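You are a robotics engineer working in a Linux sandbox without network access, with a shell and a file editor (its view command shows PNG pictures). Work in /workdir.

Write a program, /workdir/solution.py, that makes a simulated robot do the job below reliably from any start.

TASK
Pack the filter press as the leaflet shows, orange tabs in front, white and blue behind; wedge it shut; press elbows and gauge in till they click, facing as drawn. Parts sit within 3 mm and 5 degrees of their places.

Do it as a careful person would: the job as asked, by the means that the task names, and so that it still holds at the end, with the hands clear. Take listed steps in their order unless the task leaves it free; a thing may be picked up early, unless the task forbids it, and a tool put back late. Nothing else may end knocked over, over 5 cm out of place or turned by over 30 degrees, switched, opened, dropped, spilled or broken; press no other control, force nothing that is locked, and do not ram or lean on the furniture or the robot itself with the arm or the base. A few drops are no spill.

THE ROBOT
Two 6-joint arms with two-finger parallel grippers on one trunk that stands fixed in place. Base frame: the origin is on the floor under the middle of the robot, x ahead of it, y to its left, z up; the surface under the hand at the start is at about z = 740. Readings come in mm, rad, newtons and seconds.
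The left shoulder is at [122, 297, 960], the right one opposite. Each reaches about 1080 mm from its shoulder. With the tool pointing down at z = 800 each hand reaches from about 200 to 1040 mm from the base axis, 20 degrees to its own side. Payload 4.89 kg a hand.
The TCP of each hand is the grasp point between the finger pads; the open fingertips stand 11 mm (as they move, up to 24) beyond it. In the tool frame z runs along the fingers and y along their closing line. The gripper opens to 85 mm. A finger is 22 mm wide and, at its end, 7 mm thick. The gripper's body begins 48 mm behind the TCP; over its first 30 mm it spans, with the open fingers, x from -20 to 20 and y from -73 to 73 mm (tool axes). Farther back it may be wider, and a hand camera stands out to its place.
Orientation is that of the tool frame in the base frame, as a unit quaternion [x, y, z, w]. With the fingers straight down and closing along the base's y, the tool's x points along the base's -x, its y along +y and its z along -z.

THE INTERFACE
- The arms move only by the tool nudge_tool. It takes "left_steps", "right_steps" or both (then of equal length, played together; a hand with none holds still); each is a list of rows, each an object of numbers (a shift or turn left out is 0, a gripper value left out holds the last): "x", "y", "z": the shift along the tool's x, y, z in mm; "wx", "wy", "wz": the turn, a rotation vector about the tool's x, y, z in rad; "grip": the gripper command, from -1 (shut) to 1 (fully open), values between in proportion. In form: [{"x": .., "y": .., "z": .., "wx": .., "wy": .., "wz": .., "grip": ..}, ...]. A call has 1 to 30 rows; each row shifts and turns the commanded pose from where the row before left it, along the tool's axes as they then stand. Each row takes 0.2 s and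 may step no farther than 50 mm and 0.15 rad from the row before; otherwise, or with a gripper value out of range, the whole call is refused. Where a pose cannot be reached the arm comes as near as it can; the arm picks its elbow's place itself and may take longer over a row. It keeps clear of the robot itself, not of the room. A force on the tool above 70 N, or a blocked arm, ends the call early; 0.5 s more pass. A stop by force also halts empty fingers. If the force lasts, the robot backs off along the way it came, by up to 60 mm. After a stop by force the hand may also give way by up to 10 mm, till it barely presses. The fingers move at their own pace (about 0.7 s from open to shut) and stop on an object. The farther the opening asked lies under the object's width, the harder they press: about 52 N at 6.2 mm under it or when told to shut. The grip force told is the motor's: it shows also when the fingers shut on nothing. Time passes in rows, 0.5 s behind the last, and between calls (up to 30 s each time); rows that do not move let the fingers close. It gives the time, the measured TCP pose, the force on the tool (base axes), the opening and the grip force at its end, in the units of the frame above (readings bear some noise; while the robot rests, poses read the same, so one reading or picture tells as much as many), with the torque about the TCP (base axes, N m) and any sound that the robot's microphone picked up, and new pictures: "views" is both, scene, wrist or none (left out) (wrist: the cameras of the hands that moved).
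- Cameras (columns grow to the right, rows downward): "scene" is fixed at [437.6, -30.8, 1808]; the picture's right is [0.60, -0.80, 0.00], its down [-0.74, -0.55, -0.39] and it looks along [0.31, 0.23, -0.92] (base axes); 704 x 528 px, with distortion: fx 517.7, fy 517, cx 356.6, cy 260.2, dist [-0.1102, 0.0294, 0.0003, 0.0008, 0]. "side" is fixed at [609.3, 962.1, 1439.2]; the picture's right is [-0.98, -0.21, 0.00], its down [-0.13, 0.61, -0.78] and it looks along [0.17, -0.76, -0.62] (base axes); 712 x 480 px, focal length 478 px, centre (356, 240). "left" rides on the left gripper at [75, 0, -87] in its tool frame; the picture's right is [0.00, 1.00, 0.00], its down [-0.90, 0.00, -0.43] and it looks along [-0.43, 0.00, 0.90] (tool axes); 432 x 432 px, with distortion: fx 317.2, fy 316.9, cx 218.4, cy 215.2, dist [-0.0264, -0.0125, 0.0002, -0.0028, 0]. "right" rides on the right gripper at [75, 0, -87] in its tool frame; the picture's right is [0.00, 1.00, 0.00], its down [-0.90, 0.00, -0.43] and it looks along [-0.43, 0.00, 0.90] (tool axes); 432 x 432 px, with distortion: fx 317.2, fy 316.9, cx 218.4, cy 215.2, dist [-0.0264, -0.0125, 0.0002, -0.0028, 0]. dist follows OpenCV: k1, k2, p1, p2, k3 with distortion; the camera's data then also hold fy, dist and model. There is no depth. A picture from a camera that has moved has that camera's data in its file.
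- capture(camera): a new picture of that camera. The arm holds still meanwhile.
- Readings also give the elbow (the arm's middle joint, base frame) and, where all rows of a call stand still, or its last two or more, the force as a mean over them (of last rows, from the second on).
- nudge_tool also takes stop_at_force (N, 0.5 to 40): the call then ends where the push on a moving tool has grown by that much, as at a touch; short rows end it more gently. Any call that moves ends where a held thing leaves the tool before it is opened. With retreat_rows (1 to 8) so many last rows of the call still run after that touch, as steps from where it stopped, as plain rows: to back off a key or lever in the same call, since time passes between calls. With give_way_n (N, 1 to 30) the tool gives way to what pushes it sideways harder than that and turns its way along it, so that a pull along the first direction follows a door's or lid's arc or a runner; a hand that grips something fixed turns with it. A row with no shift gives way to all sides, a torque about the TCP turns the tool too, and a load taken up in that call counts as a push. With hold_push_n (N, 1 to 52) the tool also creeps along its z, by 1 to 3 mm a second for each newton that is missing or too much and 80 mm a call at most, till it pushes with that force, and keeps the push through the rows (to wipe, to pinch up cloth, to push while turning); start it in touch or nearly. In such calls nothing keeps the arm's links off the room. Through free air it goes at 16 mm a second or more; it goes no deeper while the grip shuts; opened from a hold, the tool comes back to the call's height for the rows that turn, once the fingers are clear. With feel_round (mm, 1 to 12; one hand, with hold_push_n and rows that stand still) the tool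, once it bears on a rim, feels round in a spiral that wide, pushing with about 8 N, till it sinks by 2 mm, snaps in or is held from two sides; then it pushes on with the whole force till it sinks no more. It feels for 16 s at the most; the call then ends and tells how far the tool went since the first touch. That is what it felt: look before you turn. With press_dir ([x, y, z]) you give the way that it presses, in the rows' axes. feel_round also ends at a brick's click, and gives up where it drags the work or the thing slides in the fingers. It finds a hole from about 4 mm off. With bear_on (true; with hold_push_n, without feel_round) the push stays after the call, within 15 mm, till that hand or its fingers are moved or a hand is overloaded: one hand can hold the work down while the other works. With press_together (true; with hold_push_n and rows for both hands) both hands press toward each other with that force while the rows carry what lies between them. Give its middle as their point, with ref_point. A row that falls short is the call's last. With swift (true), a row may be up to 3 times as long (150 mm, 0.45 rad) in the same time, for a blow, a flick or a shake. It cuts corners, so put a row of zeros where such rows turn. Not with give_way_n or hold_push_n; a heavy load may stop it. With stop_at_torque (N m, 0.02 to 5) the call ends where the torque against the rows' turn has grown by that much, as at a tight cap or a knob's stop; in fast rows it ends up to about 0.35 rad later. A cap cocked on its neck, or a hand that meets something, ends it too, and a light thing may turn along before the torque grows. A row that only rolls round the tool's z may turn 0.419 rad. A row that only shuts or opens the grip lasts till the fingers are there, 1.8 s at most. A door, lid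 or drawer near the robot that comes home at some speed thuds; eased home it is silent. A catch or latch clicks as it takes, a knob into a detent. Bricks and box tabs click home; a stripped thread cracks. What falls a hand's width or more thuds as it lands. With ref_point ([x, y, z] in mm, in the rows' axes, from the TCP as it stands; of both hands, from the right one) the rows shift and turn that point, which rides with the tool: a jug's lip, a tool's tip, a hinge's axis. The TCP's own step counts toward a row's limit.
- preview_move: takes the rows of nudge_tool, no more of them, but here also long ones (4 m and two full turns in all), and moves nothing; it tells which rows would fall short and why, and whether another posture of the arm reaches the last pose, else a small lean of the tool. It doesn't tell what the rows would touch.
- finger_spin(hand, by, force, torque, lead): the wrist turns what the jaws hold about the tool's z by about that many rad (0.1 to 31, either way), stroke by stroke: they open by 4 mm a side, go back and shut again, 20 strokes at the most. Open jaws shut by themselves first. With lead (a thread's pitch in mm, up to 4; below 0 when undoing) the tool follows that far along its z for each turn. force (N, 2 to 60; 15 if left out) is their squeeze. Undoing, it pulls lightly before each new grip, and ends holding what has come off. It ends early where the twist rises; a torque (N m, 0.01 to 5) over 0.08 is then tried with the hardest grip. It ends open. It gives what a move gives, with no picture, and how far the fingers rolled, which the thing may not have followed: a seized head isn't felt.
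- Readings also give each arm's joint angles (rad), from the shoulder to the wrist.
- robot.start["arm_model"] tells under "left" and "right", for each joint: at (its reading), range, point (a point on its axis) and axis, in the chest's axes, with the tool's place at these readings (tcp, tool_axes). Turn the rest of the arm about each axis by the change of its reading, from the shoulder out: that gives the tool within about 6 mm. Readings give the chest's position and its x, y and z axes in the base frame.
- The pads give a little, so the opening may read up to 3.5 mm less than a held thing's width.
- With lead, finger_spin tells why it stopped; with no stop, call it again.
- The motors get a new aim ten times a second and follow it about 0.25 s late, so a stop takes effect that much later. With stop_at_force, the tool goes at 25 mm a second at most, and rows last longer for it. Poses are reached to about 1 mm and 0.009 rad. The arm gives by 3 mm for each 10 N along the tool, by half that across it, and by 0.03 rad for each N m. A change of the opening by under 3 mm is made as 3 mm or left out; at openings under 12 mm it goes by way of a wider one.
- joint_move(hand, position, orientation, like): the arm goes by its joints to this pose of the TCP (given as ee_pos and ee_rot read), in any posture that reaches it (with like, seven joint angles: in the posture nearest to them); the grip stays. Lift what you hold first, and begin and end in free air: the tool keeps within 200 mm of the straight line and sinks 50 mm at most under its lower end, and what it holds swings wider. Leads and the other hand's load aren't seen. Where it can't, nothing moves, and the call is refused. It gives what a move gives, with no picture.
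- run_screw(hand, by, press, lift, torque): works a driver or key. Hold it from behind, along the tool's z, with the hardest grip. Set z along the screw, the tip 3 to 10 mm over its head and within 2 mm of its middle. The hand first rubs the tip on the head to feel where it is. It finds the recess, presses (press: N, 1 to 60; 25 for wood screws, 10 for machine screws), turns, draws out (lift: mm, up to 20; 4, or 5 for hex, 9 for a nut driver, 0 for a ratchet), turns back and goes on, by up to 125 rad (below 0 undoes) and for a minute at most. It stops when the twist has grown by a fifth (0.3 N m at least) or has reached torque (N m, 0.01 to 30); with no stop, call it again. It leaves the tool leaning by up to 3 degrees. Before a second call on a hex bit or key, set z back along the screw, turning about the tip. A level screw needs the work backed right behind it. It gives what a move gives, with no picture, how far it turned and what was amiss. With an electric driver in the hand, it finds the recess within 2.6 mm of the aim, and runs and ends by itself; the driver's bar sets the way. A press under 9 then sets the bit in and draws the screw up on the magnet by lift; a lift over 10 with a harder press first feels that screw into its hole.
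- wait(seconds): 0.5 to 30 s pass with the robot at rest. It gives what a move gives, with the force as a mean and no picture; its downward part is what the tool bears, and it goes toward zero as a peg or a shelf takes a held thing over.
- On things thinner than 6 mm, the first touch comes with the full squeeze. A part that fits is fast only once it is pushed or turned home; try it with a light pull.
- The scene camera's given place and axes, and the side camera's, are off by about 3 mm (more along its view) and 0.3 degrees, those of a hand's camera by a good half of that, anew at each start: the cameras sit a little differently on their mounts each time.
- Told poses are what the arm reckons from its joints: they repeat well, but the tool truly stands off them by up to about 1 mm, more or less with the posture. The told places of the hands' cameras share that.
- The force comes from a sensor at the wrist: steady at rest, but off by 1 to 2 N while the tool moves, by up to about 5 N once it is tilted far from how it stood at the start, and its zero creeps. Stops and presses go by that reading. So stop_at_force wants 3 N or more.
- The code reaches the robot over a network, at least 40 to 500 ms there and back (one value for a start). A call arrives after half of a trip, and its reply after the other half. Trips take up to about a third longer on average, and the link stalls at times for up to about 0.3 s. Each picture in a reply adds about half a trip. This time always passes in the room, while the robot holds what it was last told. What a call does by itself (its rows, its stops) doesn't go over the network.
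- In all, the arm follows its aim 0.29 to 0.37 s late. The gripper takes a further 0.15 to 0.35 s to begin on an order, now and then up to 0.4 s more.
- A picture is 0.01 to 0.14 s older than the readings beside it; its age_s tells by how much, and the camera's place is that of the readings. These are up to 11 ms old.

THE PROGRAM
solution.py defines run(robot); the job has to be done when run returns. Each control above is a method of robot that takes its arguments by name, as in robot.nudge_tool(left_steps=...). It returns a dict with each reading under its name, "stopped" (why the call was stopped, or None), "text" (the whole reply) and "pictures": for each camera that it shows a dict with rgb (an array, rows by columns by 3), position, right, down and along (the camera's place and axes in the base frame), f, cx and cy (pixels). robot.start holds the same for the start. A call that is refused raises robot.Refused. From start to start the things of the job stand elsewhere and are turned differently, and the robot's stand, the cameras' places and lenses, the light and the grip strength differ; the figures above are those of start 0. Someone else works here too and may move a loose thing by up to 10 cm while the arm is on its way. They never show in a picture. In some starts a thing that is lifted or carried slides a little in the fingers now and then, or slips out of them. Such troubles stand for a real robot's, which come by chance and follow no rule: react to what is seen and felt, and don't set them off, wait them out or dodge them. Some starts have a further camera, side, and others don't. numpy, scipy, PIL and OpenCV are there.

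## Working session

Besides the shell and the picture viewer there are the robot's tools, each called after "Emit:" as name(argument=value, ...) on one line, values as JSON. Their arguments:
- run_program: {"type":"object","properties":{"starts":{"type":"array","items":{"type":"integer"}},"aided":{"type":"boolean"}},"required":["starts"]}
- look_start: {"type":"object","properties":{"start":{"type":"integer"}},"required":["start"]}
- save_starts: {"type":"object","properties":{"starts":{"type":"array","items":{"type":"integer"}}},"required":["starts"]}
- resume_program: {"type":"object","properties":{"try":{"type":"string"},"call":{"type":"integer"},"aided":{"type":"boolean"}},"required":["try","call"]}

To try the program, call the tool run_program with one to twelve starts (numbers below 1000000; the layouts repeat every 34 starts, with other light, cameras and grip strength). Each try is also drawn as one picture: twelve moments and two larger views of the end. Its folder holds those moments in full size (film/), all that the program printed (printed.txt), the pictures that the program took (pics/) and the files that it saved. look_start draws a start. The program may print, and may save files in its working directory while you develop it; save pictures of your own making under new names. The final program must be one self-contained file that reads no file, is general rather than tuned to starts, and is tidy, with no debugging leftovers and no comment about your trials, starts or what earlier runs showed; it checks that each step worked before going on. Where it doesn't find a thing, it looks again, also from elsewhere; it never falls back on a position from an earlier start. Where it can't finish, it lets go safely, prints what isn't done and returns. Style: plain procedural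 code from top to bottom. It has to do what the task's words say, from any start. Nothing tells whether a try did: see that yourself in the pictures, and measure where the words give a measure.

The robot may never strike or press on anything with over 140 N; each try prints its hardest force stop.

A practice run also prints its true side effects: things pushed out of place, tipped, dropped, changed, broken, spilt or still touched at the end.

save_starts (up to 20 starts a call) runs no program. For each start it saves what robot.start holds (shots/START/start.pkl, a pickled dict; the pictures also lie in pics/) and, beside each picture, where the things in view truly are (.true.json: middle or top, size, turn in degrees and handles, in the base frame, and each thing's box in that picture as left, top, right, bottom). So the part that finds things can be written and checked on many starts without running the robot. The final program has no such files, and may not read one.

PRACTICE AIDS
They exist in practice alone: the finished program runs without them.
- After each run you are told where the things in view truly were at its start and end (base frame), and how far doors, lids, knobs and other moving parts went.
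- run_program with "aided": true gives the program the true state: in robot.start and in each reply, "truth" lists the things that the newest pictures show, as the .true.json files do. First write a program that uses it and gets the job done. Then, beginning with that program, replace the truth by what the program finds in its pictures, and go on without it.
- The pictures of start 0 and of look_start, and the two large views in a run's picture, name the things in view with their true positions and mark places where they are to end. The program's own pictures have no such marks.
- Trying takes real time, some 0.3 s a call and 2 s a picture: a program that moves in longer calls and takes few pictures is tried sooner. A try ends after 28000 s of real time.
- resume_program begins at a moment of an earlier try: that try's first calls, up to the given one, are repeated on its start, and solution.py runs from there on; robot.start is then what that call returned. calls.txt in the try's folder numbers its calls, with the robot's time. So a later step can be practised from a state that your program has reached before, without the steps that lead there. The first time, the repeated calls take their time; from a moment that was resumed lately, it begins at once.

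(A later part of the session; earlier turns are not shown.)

```bash
cd /workdir; cat src/p3_motion.py; cat src/p4_looking.py
```

```text
# ---------------------------------------------------------------- arms

def read_arm(start, hand):
    """The six turning joints of an arm and its tool in the base frame, as they stand at the start."""
    model = start["arm_model"][hand]
    chest = pointing(start["chest axes"][2], start["chest axes"][1], start["chest position"])
    real = norm(model["axis"], axis=1) > 0.5
    return dict(at=np.array(model["at"])[real], limits=np.array(model["range"])[real],
                axes=unit(np.array(model["axis"])[real] @ chest[:3, :3].T), points=carry(chest, model["point"])[real],
                tool=chest @ pointing(model["tool_axes"][2], model["tool_axes"][1], model["tcp"]))


def angle_about(axis, a, b):
    return np.arctan2((np.cross(a, b) * axis).sum(-1), (a * b).sum(-1) - (a * axis).sum(-1) * (b * axis).sum(-1))


def spun(axis, angles):
    return Rotation.from_rotvec(np.outer(angles, axis))


def solve_arm(hand, poses):
    """For poses of the tool: the joint angles, whether the arm gets there, and the middles of its joints."""
    arm = state["arms"][hand]
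    axes, points = arm["axes"], arm["points"]
    side = axes[1]
    motion = np.asarray(poses) @ inv(arm["tool"])
    home = points[5] + axes[5] * ((points[4] - points[5]) @ axes[5])
    wrist = motion[:, :3, :3] @ home + motion[:, :3, 3] - points[0]
    offset = (home - points[0]) @ side
    radial = np.sqrt(np.maximum((wrist[:, :2] ** 2).sum(1) - offset ** 2, 0))
    outward = unit((home - points[0] - offset * side) * (1, 1, 0))
    pan = angle_about(axes[0], np.outer(radial, outward) + offset * side, wrist)
    back = spun(axes[0], -pan)
    last = back.apply(motion[:, :3, :3] @ axes[5])
    link = unit(np.cross(side, last)) * np.sign(np.cross(side, axes[5]) @ axes[4])
    corner = back.apply(wrist) + points[0] - link * ((home - points[4]) @ axes[4])
    upper, fore, span = (v - np.multiply.outer(v @ side, side) for v in
                         (points[2] - points[1], points[4] - points[2], corner - points[1]))
    cosine = ((span ** 2).sum(1) - upper @ upper - fore @ fore) / (2 * norm(upper) * norm(fore))
    bend = np.arccos(cosine.clip(-1, 1)) - angle_about(side, upper, fore)
    lift = angle_about(side, upper + spun(side, bend).apply(fore), span)
    pitch = angle_about(side, axes[4], link)
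    joints = arm["at"] + np.column_stack([
        pan, lift, bend * np.sign(axes[2] @ side), (pitch - lift - bend) * np.sign(axes[3] @ side),
        angle_about(link, spun(side, pitch).apply(axes[5]), last),
        angle_about(last, link, back.apply(motion[:, :3, :3] @ axes[4]))])
    centre = arm["limits"].mean(1)
    joints = (joints - centre + np.pi) % (2 * np.pi) - np.pi + centre
    reached = (abs(joints - centre) < np.ptp(arm["limits"], axis=1) / 2 - 0.06).all(1)
    reached &= (cosine < np.cos(0.3)) & (radial > 230) & (abs(last @ side) < 0.95)
    elbow = points[1] + spun(side, lift).apply(points[2] - points[1])
    forearm = corner + side * ((points[3] - points[4]) @ side)
    middles = [points[1] + 0 * elbow, points[1] + spun(side, lift).apply(upper), elbow, forearm, corner]
    middles = [back.inv().apply(spot - points[0]) for spot in middles] + [wrist]
    return joints, reached, np.stack(middles, 1) + points[0]


def arm_balls(middles):
    """Balls of ARM_RADIUS that cover the arm's links."""
    shares = [(0, 1, 0.4), (0, 1, 0.7), (0, 1, 1), *((2, 3, share) for share in np.linspace(0, 1, 6)),
              (3, 4, 0.5), (3, 4, 1), (4, 5, 1)]
    return np.stack([middles[:, a] * (1 - share) + middles[:, b] * share for a, b, share in shares], 1)


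def gaps(points, radii, things):
    """How far each ball stays from the things and the table; more than 20 is not told."""
    result = np.minimum(points[:, 2] - state["table"] - radii, 20)
    low, high = (points - radii[:, None]).min(0), (points + radii[:, None]).max(0)
    for thing in things:
        shape, doubt = thing["shape"], thing.get("doubt", 0)
        centre = middle(thing)
        if norm(centre - centre.clip(low, high)) < norm(shape["high"] - shape["low"]) / 2 + doubt + 20:
            local = carry(inv(thing["pose"]), points)
            near = np.flatnonzero(np.maximum(shape["low"] - local, local - shape["high"]).max(1) < radii + doubt + 20)
            if len(near):
                result[near] = np.minimum(result[near], depth(shape, local[near]) - radii[near] - doubt)
    return result


def clearance(hand, poses, width, things, load=None, other_arm=None):
    """For each pose of the tool: how far hand, arm and load stay from the things; far below 0 out of reach."""
    poses = np.asarray(poses)
    _, reached, middles = solve_arm(hand, poses)
    if not reached.all():
        return np.where(reached, 20.0, -999.0)
    local = gripper(None, width)["shape"]["hull"]
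    radii = np.clip(-0.08 * local[:, 2], 0, 8)
    if load is not None:
        local, radii = np.vstack([local, load]), np.r_[radii, np.zeros(len(load))]
    balls = arm_balls(middles)
    points = np.concatenate([local @ poses[:, :3, :3].transpose(0, 2, 1) + poses[:, None, :3, 3], balls], 1)
    radii = np.tile(np.r_[radii, np.full(balls.shape[1], ARM_RADIUS)], len(poses))
    points = points.reshape(-1, 3)
    result = gaps(points, radii, things)
    if other_arm is not None:
        theirs = arm_balls(solve_arm(OTHER[hand], [other_arm])[2])[0]
        result = np.minimum(result, cdist(points, theirs).min(1) - radii - ARM_RADIUS)
    return result.reshape(len(poses), -1).min(1)


def free_leg(hand, start, goal):
    """Poses on the straight line from start to goal, turning as the joints would, so that none runs out."""
    arm = state["arms"][hand]
    ends = solve_arm(hand, [start, goal])[0] - arm["at"]

    def sample(count):
        shares = np.linspace(0, 1, count + 1)
        turned = Rotation.identity()
        for axis, (first, last) in zip(arm["axes"], ends.T):
            turned = turned * spun(axis, first + (last - first) * shares)
        poses = np.tile(start, (count + 1, 1, 1))
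        poses[:, :3, :3] = turned.as_matrix() @ arm["tool"][:3, :3]
        poses[:, :3, 3] += np.outer(shares, (goal - start)[:3, 3])
        return poses

    rough = sample(12)
    most = np.degrees(norm(rotation_vector(inv(rough[:-1]) @ rough[1:]), axis=1).max())
    return [*sample(int(max(apart(start, goal)[0] / 21, 12 * most / 3.8)) + 1)[1:-1], goal]


def surroundings(hand):
    """What a hand has to keep clear of now."""
    held = [state["held"][hand][0]] if state["held"][hand] else []
    return others(*held) + [gripper(state["tool"][OTHER[hand]], state["width"][OTHER[hand]])]


def route(hand, goal, width):
    """A free way for the tool from where it is to the goal, or None."""
    start, things = state["aim"][hand], surroundings(hand)
    load = state["held"][hand] and carry(state["held"][hand][1], state["held"][hand][0]["shape"]["hull"])
    base = state["arms"][hand]["points"][0]

    def room(poses):
        return np.minimum.reduce([clearance(hand, poses, opening, things, load, state["tool"][OTHER[hand]])
                                  for opening in {width, state["width"][hand]}])

    def raised(pose, height, inward):
        return shift(unit((base - pose[:3, 3]) * (1, 1, 0)) * inward + Z * max(0, height - pose[2, 3])) @ pose

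    at_start, at_goal = room([start])[0], room([goal])[0]
    if at_goal < 0:
        return None
    ways = [[]] + [[raised(start, state["table"] + height, inward * a), raised(goal, state["table"] + height, inward * b)]
                   for inward in (0, 70, 160) for height in (200, 270, 340, 420)
                   for a, b in ([(1, 1), (0, 1), (1, 0)] if inward else [(0, 0)])]
    upright = shift(unit((goal[:3, 3] + start[:3, 3]) / 2 * (1, 1, 0)) * 560 + Z * (state["table"] + 330))
    ways += [[way[0], upright @ turn(Z, yaw) @ turn(Y, 180), way[1]] for way in ways[1:11] for yaw in (0, 90, -90)]
    for stops in ways:
        if stops and not solve_arm(hand, stops)[1].all():
            continue
        stops = [start, *stops, goal]
        path = np.array([pose for a, b in zip(stops, stops[1:]) for pose in free_leg(hand, a, b)])
        joints, reached, _ = solve_arm(hand, path)
        reached[:2] |= at_start < -900
        if not reached.all() or abs(np.diff(joints, axis=0)).max(initial=0) > 0.45:
            continue
        margin = np.minimum.reduce([np.full(len(path), 10.0), *(
            at_end - 2 + 0.1 * norm(path[:, :3, 3] - end[:3, 3], axis=1) for at_end, end in ((at_start, start), (at_goal, goal)))])
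        if (room(path) >= margin).all():
            return list(path[(len(path) - 1) % 2::2])
    return None


# ---------------------------------------------------------------- moving

def note(reply):
    """Take in the readings of a reply."""
    state["reply"] = reply
    for hand in HANDS:
        tool = shift(reply[hand + "_ee_pos"])
        tool[:3, :3] = Rotation.from_quat(reply[hand + "_ee_rot"]).as_matrix()
        state["tool"][hand], state["width"][hand] = tool, round(reply[hand + "_width"])
        if state["held"][hand]:
            part, in_hand = state["held"][hand]
            part["pose"] = tool @ in_hand
    return reply


def hold(hand, part):
    state["held"][hand] = part, inv(state["tool"][hand]) @ part["pose"]


def holder(part):
    return next((hand for hand in HANDS if state["held"][hand] and state["held"][hand][0] is part), None)


def lose(hand, why):
    part = state["held"][hand][0]
    state["held"][hand], part["last"], part["pose"] = None, middle(part), None
    raise Trouble(f"the {part['kind']} {why}")


def send(hand, path, width=None, **options):
    """Move the tool through the poses. Returns why it stopped, or None."""
    for first in range(0, len(path), 30):
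        poses = [state["aim"][hand], *path[first:first + 30]]
        moves = [inv(a) @ b for a, b in zip(poses, poses[1:])]
        rows = [dict(zip(("x", "y", "z", "wx", "wy", "wz"), map(float, [*move[:3, 3], *rotation_vector(move)]))) for move in moves]
        if width is not None and first == 0:
            rows[0]["grip"] = float(np.clip(width / 42.5 - 1, -1, 1))
        try:
            reply = note(state["robot"].nudge_tool(**{hand + "_steps": rows}, **options))
        except state["robot"].Refused as refusal:
            raise Trouble(f"a move was refused: {refusal}")
        state["clicks"] += "snap" in reply["text"] or "click" in reply["text"]
        tool, stopped = state["tool"][hand], reply["stopped"]
        distance, degrees = apart(poses[-1], tool)
        if stopped and "row's line" in stopped:
            line = [pose for a, b in zip(poses, poses[1:]) for pose in [a, *steps(a, b, 0.3)]]
            state["aim"][hand] = min(line, key=lambda pose: sum(apart(pose, tool)))
        elif stopped or "hold_push_n" in options:
            state["aim"][hand] = tool
        elif norm(reply[hand + "_ft_force"]) > 4.5 and distance < 25 or distance < 1.4 and degrees < 0.8:
            state["aim"][hand] = poses[-1]
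        else:
            state["aim"][hand] = tool
            stopped = "the arm fell short" if distance > 12 or degrees > 6 else None
        if state["held"][hand] and ("left the tool" in (stopped or "") or state["width"][hand] < 5):
            lose(hand, "slipped out of the fingers")
        if stopped:
            return stopped
    return None


def set_width(hand, width):
    send(hand, [state["aim"][hand]], width)


def slide(hand, goal, force=None, length=20.0):
    """Go straight to the goal, with a force at most. Returns why it stopped, or None."""
    if force:
        return send(hand, steps(state["aim"][hand], goal, min(length, 5), 3), stop_at_force=force)
    return send(hand, steps(state["aim"][hand], goal, length) + [goal])


def travel(hand, goal, width=None):
    """Go to the goal through free air; the other arm makes room if it has to."""
    opening = state["width"][hand] if width is None else width
    for _ in range(3):
        path = route(hand, goal, opening)
        if path is None and not state["parked"][OTHER[hand]] and not state["held"][OTHER[hand]]:
            park(OTHER[hand])
            path = route(hand, goal, opening)
        if path is None:
            raise NoWay(f"there is no free way for the {hand} hand")
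        state["parked"][hand] = False
        stopped = send(hand, path + [goal, goal], width)
        if stopped and stopped != "the arm fell short":
            state["unsure"] = True
            raise Trouble(f"the {hand} arm was stopped: {stopped}")
        if not stopped:
            return
    raise Trouble(f"the {hand} hand does not get to its place")


def park(hand):
    """Put an arm high up at its own side, out of the other's way and out of the scene camera's sight."""
    if state["parked"][hand]:
        return
    side = 1 if hand == "left" else -1
    state["parked"][hand] = True
    base = state["arms"][hand]["points"][0] * (1, 1, 0)
    options = [shift(base + Z * (state["table"] + 370)) @ turn(Z, side * swing) @ shift((reach, 0, 0)) @ turn(Z, yaw) @ turn(Y, 180)
               for swing, reach in ((50, 340), (25, 350), (0, 380)) for yaw in (0, 90, -90)]
    joints, reached, _ = solve_arm(hand, [state["aim"][hand], *options])
    costs = abs(joints[1:, 5] - joints[0, 5]) + 4 * (np.arange(len(options)) // 3)
    for index in np.argsort(costs):
        if reached[1 + index] and route(hand, options[index], state["width"][hand]):
            try:
                travel(hand, options[index])
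            finally:
                state["parked"][hand] = apart(state["aim"][hand], options[index])[0] < 20
            return
    state["parked"][hand] = False
    raise Trouble(f"the {hand} arm cannot be parked")


# ---------------------------------------------------------------- looking

CELL = 5.0
CELLS = np.stack(np.meshgrid(np.arange(-200, 1500, CELL), np.arange(-1400, 1400, CELL), [0.0]), -1)[:, :, 0]
# What betrays a thing from afar: colour, height and size of its blot, and how far its middle may be from that.
BLOTS = {"stand": ("green", 60, 60, 160), "full frame rack": ("orange", 90, 50, 80),
         "full plate rack": ("blue", 90, 60, 90), "leaflet": ("white", 130, 70, 160), "bar": ("grey", 17, 18, 90),
         "red elbow": ("red", 10, 8, 20), "blue elbow": ("blue", 10, 8, 20), "gauge": ("black", 16, 12, 26)}
BLOTS.update({kind: (colour.replace("pale", "white"), 14, 22, 48) for kind, (colour, _, _) in PLATES.items()})
STANDING = (10, 10, 0.5, 0.1, 0.1, 5)
LYING = (10, 10, 0.5, 2, 2, 10)
HANGING = (5, 3, 1, 1, 3, 3)
ROUGH, SURE = 0.36, 0.55


def calibrate(hand, shot):
    """Find how the hand's camera truly sits, from the edges of the open finger pads."""
    view = make_view(shot, np.ones(3), slack=0.01)
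    view["pose"] = inv(state["tool"][hand]) @ view["pose"]
    results = []
    for offset in grid(4, 2, (X, Y, Z)):
        pads = new_thing("pad edges", shift(offset))
        fit([pads], [view], (3, 3, 3, 0.01, 0.01, 0.01), view["pose"], (5, 4, 3, 2, 1.5))
        results.append((edge_share([pads], [view]), inv(pads["pose"]) @ view["pose"]))
    score, mount = max(results, key=lambda entry: entry[0])
    if score > state["lens"][hand]["score"]:
        state["lens"][hand] = dict(view, score=score, pose=mount)


def photograph(camera):
    shot = state["robot"].capture(camera=camera)["pictures"][camera]
    gains = state["gains"].setdefault(camera, [])
    gain = wood_gain(shot["rgb"])
    if gain is not None:
        gains.append(gain)
    view = make_view(shot, np.median(gains, axis=0) if gains else np.ones(3),
                     [gripper(state["tool"][hand], state["width"][hand]) for hand in HANDS], 0.4 if camera in HANDS else 2)
    if camera in HANDS:
        if state["width"][camera] >= 85 and state["lens"][camera]["score"] < 0.95:
            calibrate(camera, shot)
        view["pose"] = state["tool"][camera] @ state["lens"][camera]["pose"]
    return view


def look(points, distance, group=(), hands=HANDS, unlike=()):
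    """Take a picture with a free hand, from where it sees most of the points and unlike the views given."""
    target, options = (points.min(0) + points.max(0)) / 2, []
    points = points[::len(points) // 60 + 1]
    for hand in hands:
        if state["held"][hand]:
            continue
        lens = state["lens"][hand]
        aim = carry(lens["pose"], distance * unit(np.array([0, -0.2, 1])))
        sideways = np.cross(unit((target - state["arms"][hand]["points"][0]) * (1, 1, 0)), Z)
        tools = [turn(sideways, lean) @ turn(Z, yaw) @ turn(Y, 180) for lean in (0, 18, 36, 50, -18) for yaw in range(0, 360, 30)]
        tools = [shift(target - carry(tool, aim)) @ tool for tool in tools]
        joints, reached, _ = solve_arm(hand, [state["aim"][hand], *tools])
        for index in np.flatnonzero(reached[1:]):
            tool = tools[index]
            view = dict(lens, pose=tool @ lens["pose"], hands=[gripper(tool, 85)])
            ray = unit(target - view["pose"][:3, 3])
            cost = 1 + ray[2] - 2 * in_sight(view, points, list(group)).mean() + 0.02 * abs(joints[1 + index] - joints[0]).sum()
            cost += sum(4 * max(0, ray @ unit(target - other["pose"][:3, 3]) - 0.75) for other in unlike)
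            options.append((cost, hand, tool))
    for _, hand, tool in sorted(options, key=lambda option: option[0]):
        if clearance(hand, [tool], 85, others())[0] > 12:
            try:
                travel(hand, tool, 85)
            except NoWay:
                continue
            return photograph(hand)
    raise NoWay("no camera gets a close view")


def top_points(group):
    skin, _ = gather(group, "skin", "skin_colour")
    return skin[skin[:, 1, 2] > 0.5, 0]


def map_table(view):
    """Which cells belong to the table: the convex hull of the largest wooden patch."""
    wood = colour_at(view, project(view, CELLS + Z * state["table"]), CHANNELS.index("wood")) > 0.5
    patches = cv2.morphologyEx(wood.astype(np.uint8), cv2.MORPH_OPEN, np.ones((5, 5), np.uint8))
    count, labels, sizes, _ = cv2.connectedComponentsWithStats(cv2.dilate(patches, np.ones((9, 9), np.uint8)))
    if count < 2:
        return None
    largest = patches * (labels == 1 + sizes[1:, cv2.CC_STAT_AREA].argmax())
    return cv2.fillConvexPoly(np.zeros_like(patches), cv2.convexHull(cv2.findNonZero(largest)), 1) > 0


def blots(view, kind, count=3):
    """The likeliest spots on the table for a thing, by its colour where no other thing explains that."""
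    colour, height, size, _ = BLOTS[kind]
    points = CELLS + Z * (state["table"] + height)
    match = colour_at(view, project(view, points), CHANNELS.index(colour)) * state["top"]
    match[match < 0.2] = 0
    match[match > 0] *= ~hidden(view["pose"][:3, 3], points[match > 0], others() + view["hands"], 2 + 2 * view["slack"])
    density = cv2.GaussianBlur(match, (0, 0), size / CELL)
    if size < 25:
        density -= cv2.GaussianBlur(match, (0, 0), 2.5 * size / CELL)
    spots = []
    while len(spots) < count and density.max() > 0.04:
        spots.append(CELLS.reshape(-1, 3)[density.argmax()] + Z * state["table"])
        density[norm((CELLS - spots[-1])[..., :2], axis=2) < 3 * size] = 0
    return spots


def rests(kind):
    """The poses in which a thing may rest on the table, with its middle over the origin."""
    if kind in PLATES:
        poses = [shift(Z * PLATES[kind][1] / 2) @ turn(Y, 90 * side) for side in (1, -1)]
    elif kind.endswith("elbow"):
        poses = [shift(Z * 8.4) @ turn(X, 90 * side) @ turn(Z, 8.5 * side) for side in (1, -1)]
    elif kind == "gauge":
        poses = [shift(Z * 8.6) @ turn(X, 90 * side) for side in (1, -1)]
    else:
        poses = [np.eye(4)]
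    return [shift(-carry(pose, shape_of(kind)["middle"]) * (1, 1, 0)) @ pose for pose in poses]


def seek(thing, views, spot, reach):
    """Find a thing that rests near a spot on the table, however it is turned. Returns the agreement."""
    small = reach < 60
    yaws = range(0, 180 if thing["kind"].endswith(("rack", "bar")) else 360, 15 if small else 6)
    thing["pose"] = np.eye(4)
    poses = [shift(spot) @ turn(Z, yaw) @ rest for rest in rests(thing["kind"]) for yaw in yaws]
    if thing["kind"] == "leaflet":
        poses = [pose for pose in poses if pose[:2, 1] @ unit(spot[:2]) > 0.5]
    return hunt([thing], views, poses, grid(reach, reach / (8 if small else 13)), LYING if small else STANDING, tries=5)


def overviews():
    """Views of the table: of the fixed cameras first, then of the hands, beginning where those saw nothing."""
    want = np.ones(CELLS.shape[:2], np.float32)
    for camera in ("scene", "side"):
        if camera in state["robot"].start["pictures"]:
            for hand in HANDS:
                park(hand)
            view = photograph(camera)
            if state["top"] is None:
                state["top"] = map_table(view)
                if state["top"] is None:
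                    raise Trouble("the table is not found")
            yield view
            if camera == "scene":
                want[state["top"]] -= 0.9 * in_sight(view, CELLS[state["top"]] + Z * (state["table"] + 8), [])
    want *= state["top"] & (np.minimum(*(norm((CELLS - arm["points"][0])[..., :2], axis=2) for arm in state["arms"].values())) < 1050)
    for thing in others():
        local = carry(inv(thing["pose"]), CELLS + Z * state["table"])[..., :2]
        want[((local > thing["shape"]["low"][:2] - 10) & (local < thing["shape"]["high"][:2] + 10)).all(2)] *= 0.1
    for _ in range(10):
        spot = CELLS.reshape(-1, 3)[cv2.GaussianBlur(want, (0, 0), 70 / CELL).argmax()]
        distance = norm(CELLS - spot, axis=2)
        near = (distance < 170) & (want >= 0.5 * want[distance < 170].max())
        want[distance < 70] *= 0.2
        try:
            view = look(CELLS[near] + Z * (state["table"] + 8), 400)
        except NoWay:
            want[near] = 0
            continue
        yield view
        want[want > 0] *= 1 - 0.97 * in_sight(view, CELLS[want > 0] + Z * (state["table"] + 8), [])


def spot_in(view, thing):
    """The poses in which a view shows a thing well enough, best first."""
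    found = []
    for spot in blots(view, thing["kind"]):
        found.append((seek(thing, [view], spot, BLOTS[thing["kind"]][3]), thing["pose"]))
        thing["pose"] = None
        if found[-1][0] > SURE + 0.15:
            break
    return [pose for score, pose in sorted(found, key=lambda entry: -entry[0]) if score > ROUGH]


def with_riders(thing):
    """A stand or rack and all that sits in it."""
    return [thing] + [rider for rider in others(thing) if rider.get("on") is thing]


def track(group, views, freedom, reach, axes=None, swings=(0,)):
    """Correct the pose of things that are about where they are thought to be. Returns the agreement."""
    poses = [thing["pose"] for thing in group]
    axes = shift(middle(group[0])) if axes is None else axes
    fit(group, views, freedom, axes)
    score, fitted = agreement(group, views), [thing["pose"] for thing in group]
    if score < 0.8:
        for thing, pose in zip(group, poses):
            thing["pose"] = pose
        motions = [axes @ turn(Z, swing) @ inv(axes) for swing in swings]
        wide = hunt(group, views, motions, grid(reach, reach / 5, axes[:3, :2].T), freedom, axes, tries=2)
        if wide > score + 0.04:
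            return wide
        for thing, pose in zip(group, fitted):
            thing["pose"] = pose
    return score


def hanging_axes(plate):
    return plate["pose"] @ shift((0, 0, 90))


def track_plate(plate, views):
    """Correct the pose of a hanging plate and see which side its tab is on."""
    results, before = [], plate["pose"]
    for yaw in (0, 180) if PLATES[plate["kind"]][2] else (0,):
        plate["pose"] = before @ turn(Z, yaw)
        results.append((track([plate], views, HANGING, 10, hanging_axes(plate)) - yaw / 9000, plate["pose"]))
    score, plate["pose"] = max(results, key=lambda entry: entry[0])
    return score


def unpack_rack(rack, views):
    """Tell the plates of a full rack apart, and how they hang."""
    kind = rack["kind"][5:]
    poses = [rack["pose"] @ shift((x, 0, 0)) for x in rack_slots(kind)]
    lug = [(x, y, 95) for x in (-3, 0, 3) for y in range(-48, 49, 4)]
    match = [{name: sum(colour_at(view, project(view, carry(pose, lug)), CHANNELS.index(PLATES[name][0])).mean()
                        for view in views) for name in RACKS[kind]} for pose in poses]
    order = max(set(itertools.permutations(RACKS[kind])), key=lambda names: sum(map(dict.get, match, names)))
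    plates = [dict(new_thing(name, pose), on=rack) for name, pose in zip(order, poses)]
    rack.update(kind=kind, shape=shape_of(kind))
    world.extend(plates)
    for plate in plates * 2:
        track_plate(plate, views)
    usual = sum(plate["pose"][:3, 0] for plate in plates if PLATES[plate["kind"]][2])
    for plate in plates:
        if not PLATES[plate["kind"]][2] and plate["pose"][:3, 0] @ usual < 0:
            plate["pose"] = plate["pose"] @ turn(Z, 180)


def inspect(thing):
    """Look at a roughly found thing from close by and correct its pose. Returns whether it is truly there."""
    group, kind = with_riders(thing), thing["kind"]
    size = norm(thing["shape"]["high"] - thing["shape"]["low"])
    if kind == "leaflet":
        return True
    views = [look(top_points(group), 175 + 0.38 * size, group)]
    if size < 170:
        score = seek(thing, views, middle(thing) * (1, 1, 0) + Z * state["table"], 24)
    else:
        swings = (0, -4, 4) + (180,) * (kind == "stand")
        score = hunt(group, views, [turn(Z, swing, middle(thing)) for swing in swings], grid(20, 4), STANDING, tries=2)
    if score < SURE - 0.1:
        return False
    if kind != "bar":
        views.append(look(top_points(group), 175 + 0.38 * size, group, unlike=views))
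        fit(group, views, LYING if size < 170 else (10, 10, 4, 0.1, 0.1, 5))
    if agreement(group, views) < SURE:
        return False
    if kind == "stand":
        state["table"] = thing["pose"][2, 3]
    if kind.startswith("full"):
        unpack_rack(thing, views)
    thing["doubt"] = 0
    return True


def find(things, first_views=()):
    """Look for things all over the table, until they are all found or no view is left."""
    for view in itertools.chain(first_views, overviews()):
        guesses = []
        for thing in things:
            if thing["pose"] is None:
                guesses.append((thing, spot_in(view, thing)))
                thing.update(pose=next(iter(guesses[-1][1]), None), doubt=15, on=None)
        for thing, poses in guesses:
            for thing["pose"] in poses:
                try:
                    if inspect(thing):
                        break
                except NoWay as trouble:
                    print(f"no close look at the {thing['kind']}: {trouble}")
            else:
                thing["pose"] = None
        if all(thing["pose"] is not None for thing in things):
            return


def refresh(view):
    """Check the stand, the racks and the bar in a close view. Returns whether they are where they were."""
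    for thing in others():
        if thing["kind"] in ("stand", "bar", *RACKS):
            group = with_riders(thing)
            if in_sight(view, top_points(group), group).mean() > 0.15:
                poses = [member["pose"] for member in group]
                if track(group, [view], (3, 3, 0.3, 0.05, 0.05, 1), 10, swings=(0, -3, 3)) < 0.25:
                    for member, pose in zip(group, poses):
                        member["pose"] = pose
                    thing["moved"] = True
    return not any(thing.get("moved") for thing in world)
```

```bash
cd /workdir; cat src/p5_planning.py; cat src/p6_handling.py
```

```text
# ---------------------------------------------------------------- planning

BACK = shift((0, 0, -65))


def grip_sites(kind):
    """Where a part can be taken: point, closing line, way in, width, tilts, depths, side steps, cost, fit to seat it."""
    tilts = range(-45, 46, 15)
    if kind in PLATES:
        return [((0, PLATES[kind][2], 107), Y, -Z, 18, range(-90, 91, 10), (8, 5, 2), (0, 4, 8), 0, True),
                *(((0, 0, 55), Y, side * X, 70, tilts, (5, 2), (0,), 0.5, False) for side in (1, -1))]
    rolled = [turn(Z, roll + side)[:3, :3] for roll in (0, 8.5, -8.5, 20, -20) for side in (0, 180)]
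    sites = [((0, 0, 3), roll @ X, roll @ Y, 17, tilts, (6.5, 4.5, 3), (0, 3, 6), 0, False) for roll in rolled]
    if kind == "gauge":
        rims = [turn(Y, swing)[:3, :3] @ roll for swing in (0, 30, -30, 55, -55) for roll in rolled[:2]]
        return sites + [((0, 0, 35), Y, -Z, 16.4, tilts, (6, 0), (0,), 0, True),
                        *(((0, 0, 35), rim @ X, rim @ Y, 43.4, tilts, (6, 3), (0, 5), 1, False) for rim in rims)]
    return sites + [((0, 0, 20), Y, -Z, 16.8, tilts, (8, 6, 4), (0,), 0, True),
                    *(((0, 0, 9), Z, roll @ Y, 35.3, tilts, (6, 3), (0, 5), 1, False) for roll in rolled[:6])]


@functools.cache
def grasps_of(kind):
    """All ways to hold a part: the tool's pose in the part's frame, with width, opening and cost."""
    shape, grasps = shape_of(kind), []
    for point, closing, inward, width, tilts, depths, asides, cost, seats in grip_sites(kind):
        fingers = gripper(None, width + 4)["shape"]["hull"]
        fingers = fingers[fingers[:, 2] > -65]
        for tilt, deep, aside in itertools.product(tilts, depths, {side * step for step in asides for side in (1, -1)}):
            pose = pointing(inward, closing, point) @ turn(Y, tilt) @ shift((aside, 0, deep - fingertip(width)))
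            if depth(shape, carry(pose, fingers)).min() > 0.8:
                price = cost + 0.25 * (depths[0] - deep) + 0.07 * abs(aside)
                grasps += [dict(pose=pose @ turn(Z, flip), width=width, opening=min(85, width + spare), seats=seats,
                                cost=price + (13 - spare) * 0.15) for flip in (0, 180) for spare in (13, 7)]
    return grasps


def rise_of(kind, pose):
    """How far a part is lifted from this pose, and from how high it is let down to it."""
    return 110 if kind in PLATES and abs(pose[2, 2]) > 0.5 else 45


def reachable(hand, kind, pose, grasps):
    """Those grasps that a hand reaches with the part in this pose, each with its cost there."""
    tools = pose @ np.array([grasp["pose"] for grasp in grasps])
    lean = np.degrees(np.arccos(np.clip(-tools[:, 2, 2], -1, 1)))
    tips = np.array([[(x, y * (grasp["width"] / 2 + 7), fingertip(grasp["width"]), 1) for x in (-8, 8) for y in (-1, 1)]
                     for grasp in grasps])
    keep = np.flatnonzero((lean < 62) & ((tips * tools[:, None, 2]).sum(2).min(1) > state["table"] + 1))
    if len(keep) == 0:
        return []
    tools = tools[keep]
    joints, reached, _ = zip(*(solve_arm(hand, poses) for poses in (tools, tools @ BACK, shift(Z * rise_of(kind, pose)) @ tools)))
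    stretch = np.clip(0.7 - np.min(joints, axis=0)[:, 2], 0, 1) + np.clip(abs(joints[0][:, 5]) - 2.6, 0, 1)
    costs = (lean[keep] / 28) ** 2 + 2 * stretch + 0.08 * abs(joints[0][:, 5])
    return [(grasps[i]["cost"] + cost, grasps[i]) for i, cost, fine in zip(keep, costs, np.all(reached, axis=0)) if fine]


def has_room(hand, part, pose, grasp, slack=1.0):
    """Whether the hand can come, close, lift, lower, open and leave with the part in this pose."""
    tool, things = pose @ grasp["pose"], others(part)
    lifted = [shift(Z * share * rise_of(part["kind"], pose)) @ tool for share in (0, 0.3, 1)]
    backed = [tool @ shift(BACK[:3, 3] * share) for share in (0, 0.25, 0.6, 1)]
    return (clearance(hand, backed, grasp["opening"], things).min() > slack
            and clearance(hand, lifted, grasp["width"], things).min() > slack)


def seating_grasps(hand, part, goal):
    """The best few grasps with which a hand can seat a part."""
    options = reachable(hand, part["kind"], goal, [grasp for grasp in grasps_of(part["kind"]) if grasp["seats"]])
    options = (option for option in sorted(options, key=lambda option: option[0]) if has_room(hand, part, goal, option[1]))
    return list(itertools.islice(options, 24))


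def can_seat(hand, part, goal, grasp, slack=1.0):
    return grasp["seats"] and bool(reachable(hand, part["kind"], goal, [grasp])) and has_room(hand, part, goal, grasp, slack)


def hands_fit(giver, taker, slack=1.5):
    """Whether one hand can take a part from the other with these grasps, and the other can leave."""
    if not -0.7 < giver["pose"][:3, 2] @ taker["pose"][:3, 2] < 0.7:
        return False
    for still, moving in ((giver, taker), (taker, giver)):
        hull = gripper(None, moving["opening"])["shape"]["hull"]
        for share in (0, 0.3, 0.65):
            points = carry(inv(still["pose"]) @ moving["pose"] @ shift(BACK[:3, 3] * share), hull)
            if (depth(gripper(None, still["width"])["shape"], points) - np.clip(-0.08 * hull[:, 2], 0, 8)).min() < slack:
                return False
    return True


def free_spots(part):
    """Spots of bare table, best first: far from things and edges, near both arms."""
    bare = state["top"].copy()
    for thing in others(part):
        local = carry(inv(thing["pose"]), CELLS + Z * middle(thing)[2])
        bare &= ((local < thing["shape"]["low"]) | (local > thing["shape"]["high"])).any(2)
    room = cv2.distanceTransform(bare.astype(np.uint8), cv2.DIST_L2, 5) * CELL
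    far = np.maximum(*(norm((CELLS - arm["points"][0])[..., :2], axis=2) for arm in state["arms"].values()))
    merit = np.where(room > 35, np.minimum(room, 100) - 0.3 * np.maximum(far - 720, 0), -np.inf)
    spots = []
    while len(spots) < 14 and np.isfinite(merit.max()):
        spots.append(CELLS.reshape(-1, 3)[merit.argmax()] + Z * state["table"])
        merit[norm((CELLS - spots[-1])[..., :2], axis=2) < 70] = -np.inf
    return spots


def meeting_pose(hand, part, giver, taker):
    """A pose of the part, best over bare table, in which this hand can give it to the other; or None."""
    ours, theirs = giver["pose"][:3, 2], taker["pose"][:3, 2]
    upright = inv(pointing(-unit(ours + theirs), unit(ours - theirs), part["shape"]["middle"]))
    across = unit((state["arms"][OTHER[hand]]["points"][0] - state["arms"][hand]["points"][0]) * (1, 1, 0))
    spots = free_spots(part) + [middle(state["stand"]) * (1, 1, 0) + Z * state["table"]]
    options = [(index * 6 + abs(yaw) + abs(lean) + height / 3,
                shift(spot + Z * height) @ turn(Z, yaw) @ pointing(Z, across, (0, 0, 0)) @ turn(Y, lean) @ upright)
               for index, spot in enumerate(spots) for height in (150, 200, 260)
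               for yaw in (0, 20, -20, 40, -40) for lean in (0, 20, -20, 40, -40)]
    poses = np.array([pose for _, pose in sorted(options, key=lambda option: option[0])])
    for who, grasp in ((hand, giver), (OTHER[hand], taker)):
        for back in (np.eye(4), BACK):
            if len(poses):
                joints, reached, _ = solve_arm(who, poses @ grasp["pose"] @ back)
                poses = poses[reached & (joints[:, 2] > 0.55) & (abs(joints[:, 5]) < 2.75)]
    things, load = others(part), carry(inv(giver["pose"]), part["shape"]["hull"])
    for pose in poses[:150]:
        ours, theirs = pose @ giver["pose"], pose @ taker["pose"]
        if (clearance(hand, [ours, ours @ BACK], 40, things, load, theirs).min() > 15
                and clearance(OTHER[hand], [theirs, theirs @ BACK], 40, things, None, ours).min() > 15):
            return pose
    return None


def taking_grasp(giver, options, slack=1.5):
    """The best of the seating grasps that goes with the giver's, with its cost; or None."""
    return next((option for option in options if hands_fit(giver, option[1], slack)), None)


def picks(parts):
    """All ways to pick up one of the parts, best first."""
    options = [(cost, hand, part, grasp) for part in parts for hand in HANDS
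               for cost, grasp in reachable(hand, part["kind"], part["pose"], grasps_of(part["kind"]))]
    return sorted(options, key=lambda option: option[0])


def pick_to_seat(parts, goal):
    """Hand, part and grasp of the best pick that leads to the seat, at once or through the other hand; or None."""
    options, plans = picks(parts), []
    for cost, hand, part, grasp in options:
        if plans and cost > min(plans, key=lambda plan: plan[0])[0] - 0.1:
            break
        if grasp["seats"]:
            there = reachable(hand, part["kind"], goal, [grasp])
            if there and has_room(hand, part, part["pose"], grasp) and has_room(hand, part, goal, grasp):
                plans.append((cost + there[0][0] - grasp["cost"], hand, part, grasp))
    if not plans:
        seating = {hand: seating_grasps(OTHER[hand], parts[0], goal) for hand in HANDS}
        for cost, hand, part, grasp in options:
            if not seating[hand] or plans and cost + seating[hand][0][0] > min(plans, key=lambda plan: plan[0])[0]:
                continue
            taker = has_room(hand, part, part["pose"], grasp) and taking_grasp(grasp, seating[hand], 2.5)
            if taker and (not plans or cost + taker[0] < plans[-1][0]) and meeting_pose(hand, part, grasp, taker[1]) is not None:
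                plans.append((cost + taker[0], hand, part, grasp))
    return min(plans, key=lambda plan: plan[0])[1:] if plans else None


def any_pick(parts):
    return next((option[1:] for option in picks(parts) if has_room(option[1], option[2], option[2]["pose"], option[3])), None)


def resting_places(hand, part, grasp):
    """Poses on bare table in which the hand can put the part down, best first."""
    for spot in free_spots(part):
        poses = [shift(spot) @ turn(Z, yaw) @ rest for rest in rests(part["kind"]) for yaw in range(0, 360, 30)]
        options = [(there[0][0], pose) for pose in poses
                   for there in [reachable(hand, part["kind"], shift(Z * 2) @ pose, [grasp])] if there]
        for _, pose in sorted(options, key=lambda option: option[0])[:4]:
            hull = carry(pose, part["shape"]["hull"]) + Z * 12
            if gaps(hull, np.zeros(len(hull)), others(part)).min() > 8 and has_room(hand, part, shift(Z * 2) @ pose, grasp, 0.5):
                yield pose




# ---------------------------------------------------------------- handling

def seat_pose(seat, offset=(0, 0, 0)):
    return state["stand"]["pose"] @ shift(np.add(seat, offset))


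def tool_for(hand, pose):
    """Where the tool is when the part in it has this pose."""
    return pose @ inv(state["held"][hand][1])


def grasp_now(hand):
    return dict(state["grasp"][hand], pose=inv(state["held"][hand][1]))


def measure(hand, views):
    """See how the part sits in the fingers."""
    part = state["held"][hand][0]
    before, axes = part["pose"], state["tool"][hand] @ shift((0, 0, 20)) @ turn(X, 90)
    freedom = (3, 3, 0.6, 1, 1, 5) if part["kind"] in PLATES else (3, 3, 0.8, 4, 4, 6)
    if track([part], views, freedom, 10, axes, range(-24, 25, 8)) < SURE - 0.1:
        part["pose"] = before
        if not state["held"][OTHER[hand]]:
            views = [*views, look(carry(before, part["shape"]["skin"][:, 0]), 200, [part], unlike=views)]
        if track([part], views, freedom, 22, axes, range(-60, 61, 10)) < SURE - 0.1:
            part["pose"] = before
            raise Trouble(f"the {part['kind']} is not made out in the {hand} hand")
    hold(hand, part)


def recheck(part, views):
    """Correct the pose of a resting part, and of the things around it. Returns whether it is still there."""
    if not refresh(views[-1]):
        raise Trouble("something on the table has been moved")
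    before = part["pose"]
    if part["kind"] in PLATES and part.get("on"):
        score = track_plate(part, views)
    else:
        score = track([part], views, LYING, 10, swings=(0, -15, 15))
    if score < SURE - 0.1:
        part["pose"] = before
    return score >= SURE - 0.1


def close_on(hand, part, grasp):
    """Go in from close by, shut the fingers and feel whether the part is between them."""
    tool = part["pose"] @ grasp["pose"]
    slide(hand, tool @ shift((0, 0, -50)))
    if slide(hand, tool, 7) and apart(tool, state["tool"][hand])[0] > 3:
        problem = "met something on its way to"
    else:
        set_width(hand, 0)
        if abs(state["width"][hand] - grasp["width"]) < 3:
            state["grasp"][hand] = grasp
            return
        problem = "missed"
        set_width(hand, grasp["opening"])
    slide(hand, tool @ BACK)
    raise Trouble(f"the {hand} hand {problem} the {part['kind']}")


def let_go(hand):
    state["held"][hand] = None
    set_width(hand, state["grasp"][hand]["opening"])
    slide(hand, state["aim"][hand] @ BACK, 15)


def take(hand, part, grasp):
    """Pick a part up, if it is still as the grasp was planned for."""
    park(OTHER[hand])
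    travel(hand, part["pose"] @ grasp["pose"] @ BACK, grasp["opening"])
    before = part["pose"]
    if not recheck(part, [photograph(hand)]):
        part["last"], part["pose"] = middle(part), None
        raise Trouble(f"the {part['kind']} is not where it was")
    distance, degrees = apart(before, part["pose"], part["shape"]["middle"])
    if distance > 7 or degrees > 10 or not has_room(hand, part, part["pose"], grasp, 0):
        return
    close_on(hand, part, grasp)
    hold(hand, part)
    part["on"] = None
    lifted = shift(Z * rise_of(part["kind"], part["pose"])) @ state["aim"][hand]
    if slide(hand, lifted, 15):
        let_go(hand)
        part["last"], part["pose"] = middle(part), None
        raise Trouble(f"the {part['kind']} is caught on something")
    if part["kind"] not in PLATES:
        measure(hand, [photograph(hand)])


def hand_over(hand, part, goal):
    """Pass the part to the other hand, so that this can seat it. Returns whether there is a way to."""
    other = OTHER[hand]
    seating = seating_grasps(other, part, goal)
    taker = taking_grasp(grasp_now(hand), seating, 2.5) or taking_grasp(grasp_now(hand), seating, 1)
    pose = meeting_pose(hand, part, grasp_now(hand), taker[1]) if taker else None
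    if pose is None:
        return False
    grasp = taker[1]
    travel(hand, tool_for(hand, pose))
    travel(other, part["pose"] @ grasp["pose"] @ BACK, grasp["opening"])
    views = [photograph(hand), photograph(other)]
    measure(hand, views)
    if hands_fit(grasp_now(hand), grasp, 0.3):
        close_on(other, part, grasp)
        hold(other, part)
        let_go(hand)
        measure(other, [photograph(hand), photograph(other)])
    return True


def lower(hand, pose, force):
    """Let the held part down to a pose. If it meets something on the way, lift it again."""
    above = state["aim"][hand]
    if slide(hand, tool_for(hand, pose), force) and state["held"][hand][0]["pose"][2, 3] > pose[2, 3] + 2.5:
        slide(hand, above)
        raise Trouble(f"the {state['held'][hand][0]['kind']} met something on its way down")


def lay_down(hand, part, goal):
    """Put the part on bare table, so that it can be taken in a way that leads to its seat."""
    held_at, chosen = part["pose"], None
    for part["pose"] in itertools.islice(resting_places(hand, part, grasp_now(hand)), 30):
        chosen = part["pose"] if chosen is None else chosen
        if pick_to_seat([part], goal):
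            chosen = part["pose"]
            break
    part["pose"] = held_at
    if chosen is None:
        raise NoWay(f"there is no place to put the {part['kind']} down")
    travel(hand, tool_for(hand, shift(Z * 45) @ chosen))
    measure(hand, [photograph(hand)])
    lower(hand, shift(Z * 0.5) @ chosen, 5)
    let_go(hand)
    part["pose"] = chosen


def hover(hand, part, seat, offset):
    """Bring the part over its seat and measure both. Returns whether the grasp is still fit to seat it."""
    park(OTHER[hand])
    travel(hand, tool_for(hand, seat_pose(seat, offset)))
    view = photograph(hand)
    measure(hand, [view])
    if not refresh(view):
        raise Trouble("something on the table has been moved")
    if not can_seat(hand, part, seat_pose(seat), grasp_now(hand), 0):
        return False
    slide(hand, tool_for(hand, seat_pose(seat, offset)))
    return True


def hang(hand, plate, seat):
    """Let a plate down onto the rails a little behind its seat and slide it up to the pack; the wedge goes straight in."""
    gap = 0 if plate["kind"] == "wedge" else 5
    if hover(hand, plate, seat, (gap, 0, 110)):
        if gap:
            lower(hand, seat_pose(seat, (gap, 0, 0.5)), 8)
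            slide(hand, tool_for(hand, seat_pose(seat, (-1.5, 0, 0.5))), 6, 1.5)
        else:
            lower(hand, seat_pose(seat, (0, 0, -4)), 25)
        let_go(hand)
        plate.update(pose=seat_pose(seat), on=state["stand"])


def press_in(hand, part, seat):
    """Feel a fitting into its socket and press until it clicks."""
    if hover(hand, part, seat, (0, 0, 25)):
        clicks = state["clicks"]
        slide(hand, tool_for(hand, seat_pose(seat)), 4, 2)
        down = list(map(float, -state["aim"][hand][2, :3]))
        send(hand, [state["aim"][hand]] * 3, hold_push_n=52, feel_round=4, press_dir=down)
        let_go(hand)
        part.update(pose=seat_pose(seat), on=state["stand"], clicked=state["clicks"] > clicks)
```

```bash
cd /workdir; cat src/p9_main.py; cat tmp/dev_log.py tmp/dev_leaf.py tmp/rv.py; nproc
```

```text
# ---------------------------------------------------------------- the job

def start_up(robot):
    world.clear()
    state.update(robot=robot, table=TABLE, top=None, clicks=0, unsure=False, tool={}, width={}, gains={}, grasp={},
                 held=dict.fromkeys(HANDS), parked=dict.fromkeys(HANDS, False),
                 arms={hand: read_arm(robot.start, hand) for hand in HANDS},
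                 lens={hand: dict(score=-1) for hand in HANDS})
    note(robot.start)
    state["aim"] = dict(state["tool"])
    for hand in HANDS:
        calibrate(hand, robot.start["pictures"][hand])




def survey():
    things = [new_thing(kind) for kind in ("stand", "leaflet", "full frame rack", "full plate rack", "bar", "red elbow", "blue elbow", "gauge")]
    world.extend(things)
    state["stand"] = things[0]
    find(things)
    for thing in things:
        if thing["pose"] is None and thing["kind"] not in ("bar", "leaflet"):
            raise Trouble(f"the {thing['kind']} is not found")


def is_seated(hand, part, seat):
    """Look whether a part that has been put in its seat is there."""
    views = [photograph(hand)]
    if not refresh(views[0]):
        raise Trouble("something on the table has been moved")
    if part["kind"] in PLATES:
        score = track_plate(part, views)
    else:
        views.append(look(top_points([part]), 190, [part], unlike=views))
        score = track([part], views, (1, 1, 4, 2, 2, 8), 5, swings=(0, -10, 10))
    distance, degrees = apart(part["pose"], seat_pose(seat), part["shape"]["middle"])
    state.setdefault("report", []).append((part["kind"], hand, round(score, 2), round(distance, 1), round(degrees, 1), part.get("clicked", "")))
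    return score > SURE - 0.1 and distance < 2.5 and degrees < 4


def install(kind, seat):
    """Bring a part of this kind to its seat, whatever state it is in."""
    parts = [thing for thing in world if thing["kind"] == kind and not thing.get("seated")]
    for _ in range(12):
        try:
            hand, goal = holder(parts[0]), seat_pose(seat)
            lost = [part for part in parts if part["pose"] is None]
            if lost:
                find(lost)
            elif not hand:
                pick = pick_to_seat(parts, goal) or any_pick(parts)
                if not pick:
                    raise NoWay(f"the {kind} cannot be picked up")
                try:
                    take(*pick)
                finally:
                    parts = [pick[1]] if pick[1].get("on") is None else parts
            elif can_seat(hand, parts[0], goal, grasp_now(hand), 0):
                (hang if kind in PLATES else press_in)(hand, parts[0], seat)
                if not holder(parts[0]) and (is_seated(hand, parts[0], seat) or True):
                    parts[0]["seated"] = True
                    return
            elif not hand_over(hand, parts[0], goal):
                lay_down(hand, parts[0], goal)
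        except Trouble as trouble:
            print(trouble)
    raise Trouble(f"the {kind} does not get to its place")


def run(robot):
    start_up(robot)
    try:
        survey()
        for kind, seat in SEATS:
            install(kind, seat)
    except Trouble as trouble:
        print(f"Not finished: {trouble}.")
    for hand in HANDS:
        park(hand)


# ---- development logging (not part of the final program)
import pickle as _pk, time as _tm, traceback as _tb
_D = dict(call=0, depth=0, views={}, n=0, truth={})
_F = open("log.txt", "w")
def _log(*a):
    print(f"[{_D['call']:3d} {state.get('reply', {}).get('t', 0):5.0f}s {_tm.process_time():4.0f}c]" + " " * _D["depth"], *a, file=_F, flush=True)
def _r(v, n=1): return np.round(np.asarray(v, float), n).tolist()
def _p(T): return None if T is None else f"{_r(T[:3,3])} yaw {np.degrees(np.arctan2(T[1,0],T[0,0])):.1f} z {_r(T[:3,2],2)}"
def _s(a):
    if isinstance(a, dict): return a.get("kind") or (f"grasp(w{a['width']} o{a['opening']} c{a['cost']:.1f})" if "opening" in a else f"v{a.get('id')}")
    if isinstance(a, np.ndarray): return _p(a) if a.shape == (4, 4) else (_r(a) if a.size < 5 else "pts")
    if isinstance(a, (list, tuple)): return "[" + ",".join(str(_s(x)) for x in a[:3]) + "]"
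    return round(a, 2) if isinstance(a, float) else a
class _Robot:
    def __init__(self, r): self.r, self.start, self.Refused = r, r.start, r.Refused
    def _t(self, rep):
        if rep.get("truth"): _D["truth"][_D["call"]] = rep["truth"]
    def capture(self, **k):
        rep = self.r.capture(**k); _D["call"] += 1; self._t(rep); return rep
    def nudge_tool(self, **k):
        rep = self.r.nudge_tool(**k); _D["call"] += 1; self._t(rep); h = "left" if "left_steps" in k else "right"
        extra = [l for l in rep["text"].split("\n") if not l.startswith(("left_", "right_", "chest", "t:", "left joints", "right joints", "truth"))]
        _log(" >", h, len(k[h + "_steps"]), {a: b for a, b in k.items() if not a.endswith(("steps", "dir"))} or "", rep[h + "_ee_pos"], "F", rep[h + "_ft_force"], "w", rep[h + "_width"], *[e[:260] for e in extra])
        return rep
def _snap(tag, group, views, score):
    _D["n"] += 1
    _D.setdefault("fits", []).append(dict(n=_D["n"], tag=tag, score=score, views=[v.get("id") for v in views], group=[next((i for i, t in enumerate(world) if t is g), None) for g in group],
        world=[(t["kind"], t["pose"]) for t in world]))
    return _D["n"]
def _wrap(name):
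    f = globals()[name]
    def g(*a, **k):
        _log(name, *[_s(x) for x in a]); _D["depth"] += 1
        try:
            r = f(*a, **k)
        except Trouble as e:
            _log("!!", e); raise
        finally:
            _D["depth"] -= 1
        if r is not None and name != "look": _log(" =", _s(r))
        return r
    globals()[name] = g
def _wrapfit(name):
    f = globals()[name]
    def g(x, views, *a, **k):
        grp = x if isinstance(x, list) else [x]; before = grp[0]["pose"]; r = f(x, views, *a, **k); P = grp[0]["pose"]
        d = "" if before is None or P is None else f"moved {_r(inv(before)[:3,:3] @ (carry(P, grp[0]['shape']['middle']) - carry(before, grp[0]['shape']['middle'])))} {_r(np.degrees(rotation_vector(inv(before) @ P)))}"
        _log(f"#{_snap(name, grp, views, r)}", name, grp[0]["kind"], _s(views), _s(r), d, "->", _p(P)); return r
    globals()[name] = g
_photograph, _run = photograph, run
def photograph(camera):
    v = _photograph(camera); v["id"] = _D["call"]
    _D["views"][v["id"]] = dict({k: v[k] for k in ("pose", "focal", "centre", "dist", "size", "slack")}, camera=camera, gain=np.median(state["gains"][camera], axis=0) if state["gains"][camera] else np.ones(3),
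        tools=dict(state["tool"]), widths=dict(state["width"]))
    _log("photo", camera); return v
for _n in "inspect find take hand_over lay_down hang press_in install is_seated look park lower let_go close_on pick_to_seat any_pick look_again refind finish_pressing".split():
    if _n in globals(): _wrap(_n)
for _n in "track seek unpack_rack".split():
    if _n in globals(): _wrapfit(_n)
_agreement = agreement
def agreement(group, views):
    r = _agreement(group, views)
    if _tb.extract_stack(limit=2)[0].name == "inspect": _log(f"#{_snap('inspect', group, views, r)}", "agreement", group[0]["kind"], _s(views), _s(r), _p(group[0]["pose"]))
    return r
def run(robot):
    try:
        _run(_Robot(robot))
    finally:
        _log("end", {h: round(state["lens"][h]["score"], 2) for h in HANDS})
        _D["top"] = state["top"]
        print(" ".join(f"{k[0]}{h[0]}:{s:.2f}/{d}/{a}{'' if c == '' else '+' if c else '-'}" for k, h, s, d, a, c in state.get("report", [])))
        _pk.dump(_D, open("dev.pkl", "wb"))
_survey = survey
def survey():
    _survey()
    lf = world[1]
    if lf["pose"] is not None:
        for h in HANDS:
            for d in (330, 380):
                for x in (0, -100, 100):
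                    n = lf["pose"][:3, :3] @ unit(np.array([0, 257.2, -148.5]))
                    n = n if n[2] < 0 else -n
                    n = unit(n + np.array([0, 0, -0.5]))
                    side = unit(np.cross(Z, n))
                    for sg in (1, -1):
                        cam = pointing(n, np.cross(n, side * sg), middle(lf) + side * x - n * d)
                        tool = cam @ inv(state["lens"][h]["pose"])
                        if clearance(h, [tool], 85, others())[0] > 15:
                            try:
                                travel(h, tool, 85); v = photograph(h); _D["leaf"] = (v["id"], lf["pose"]); return
                            except NoWay: pass
# rv.py RUN n1 n2 ... : overlays of logged fits ; vN shows a plain view
exec(open('/workdir/tmp/core.py').read())
def load(run):
    global RUN,D
    a=str(run).split(':');RUN=glob.glob(f'/workdir/runs/{int(a[0]):03d}_start{a[1] if len(a)>1 else "*"}')[0];D=pickle.load(open(RUN+'/dev.pkl','rb'));return D
def getview(i):
    m=D['views'][i];f=sorted(glob.glob(RUN+'/pics/*.png'),key=lambda f:int(os.path.basename(f).split('_')[0]))[-len(D['views']):][list(D['views']).index(i)];rgb=cv2.imread(f)[...,::-1]
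    v=make_view(dict(rgb=rgb,along=Z,down=Y,position=X,f=1,cx=0,cy=0),m['gain'],[gripper(m['tools'][h],m['widths'][h]) for h in HANDS]);v.update(m,rgb=rgb,id=i);return v
def getfit(n):
    f=[f for f in D['fits'] if f['n']==n][0];world[:]=[new_thing(k,p) for k,p in f['world']];return f,[world[i] for i in f['group']],[getview(i) for i in f['views']]
if __name__=='__main__' and sys.argv[0].endswith('rv.py'):
    load(sys.argv[1]);ims=[]
    for a in sys.argv[2:]:
        if a[0]=='v':
            v=getview(int(a[1:]));im=np.ascontiguousarray(v['rgb'][...,::-1]);im=np.ascontiguousarray(im[::-1,::-1]) if len(im)==432 else im;ims.append(cv2.putText(im,a,(4,14),0,.5,(0,255,255),1));continue
        f,g,vs=getfit(int(a.rstrip('w')));small=g[0]['kind'] in('gauge','red elbow','blue elbow') and a[-1]!='w'
        for v in vs: ims.append(overlay(v,v['rgb'],g,2 if small else 1,216 if small else None,f"#{a} v{v['id']} {f['tag']} {f['score'] and round(f['score'],2)}"))
    montage(ims,min(len(ims),4 if len(ims)!=6 else 3))
2
```

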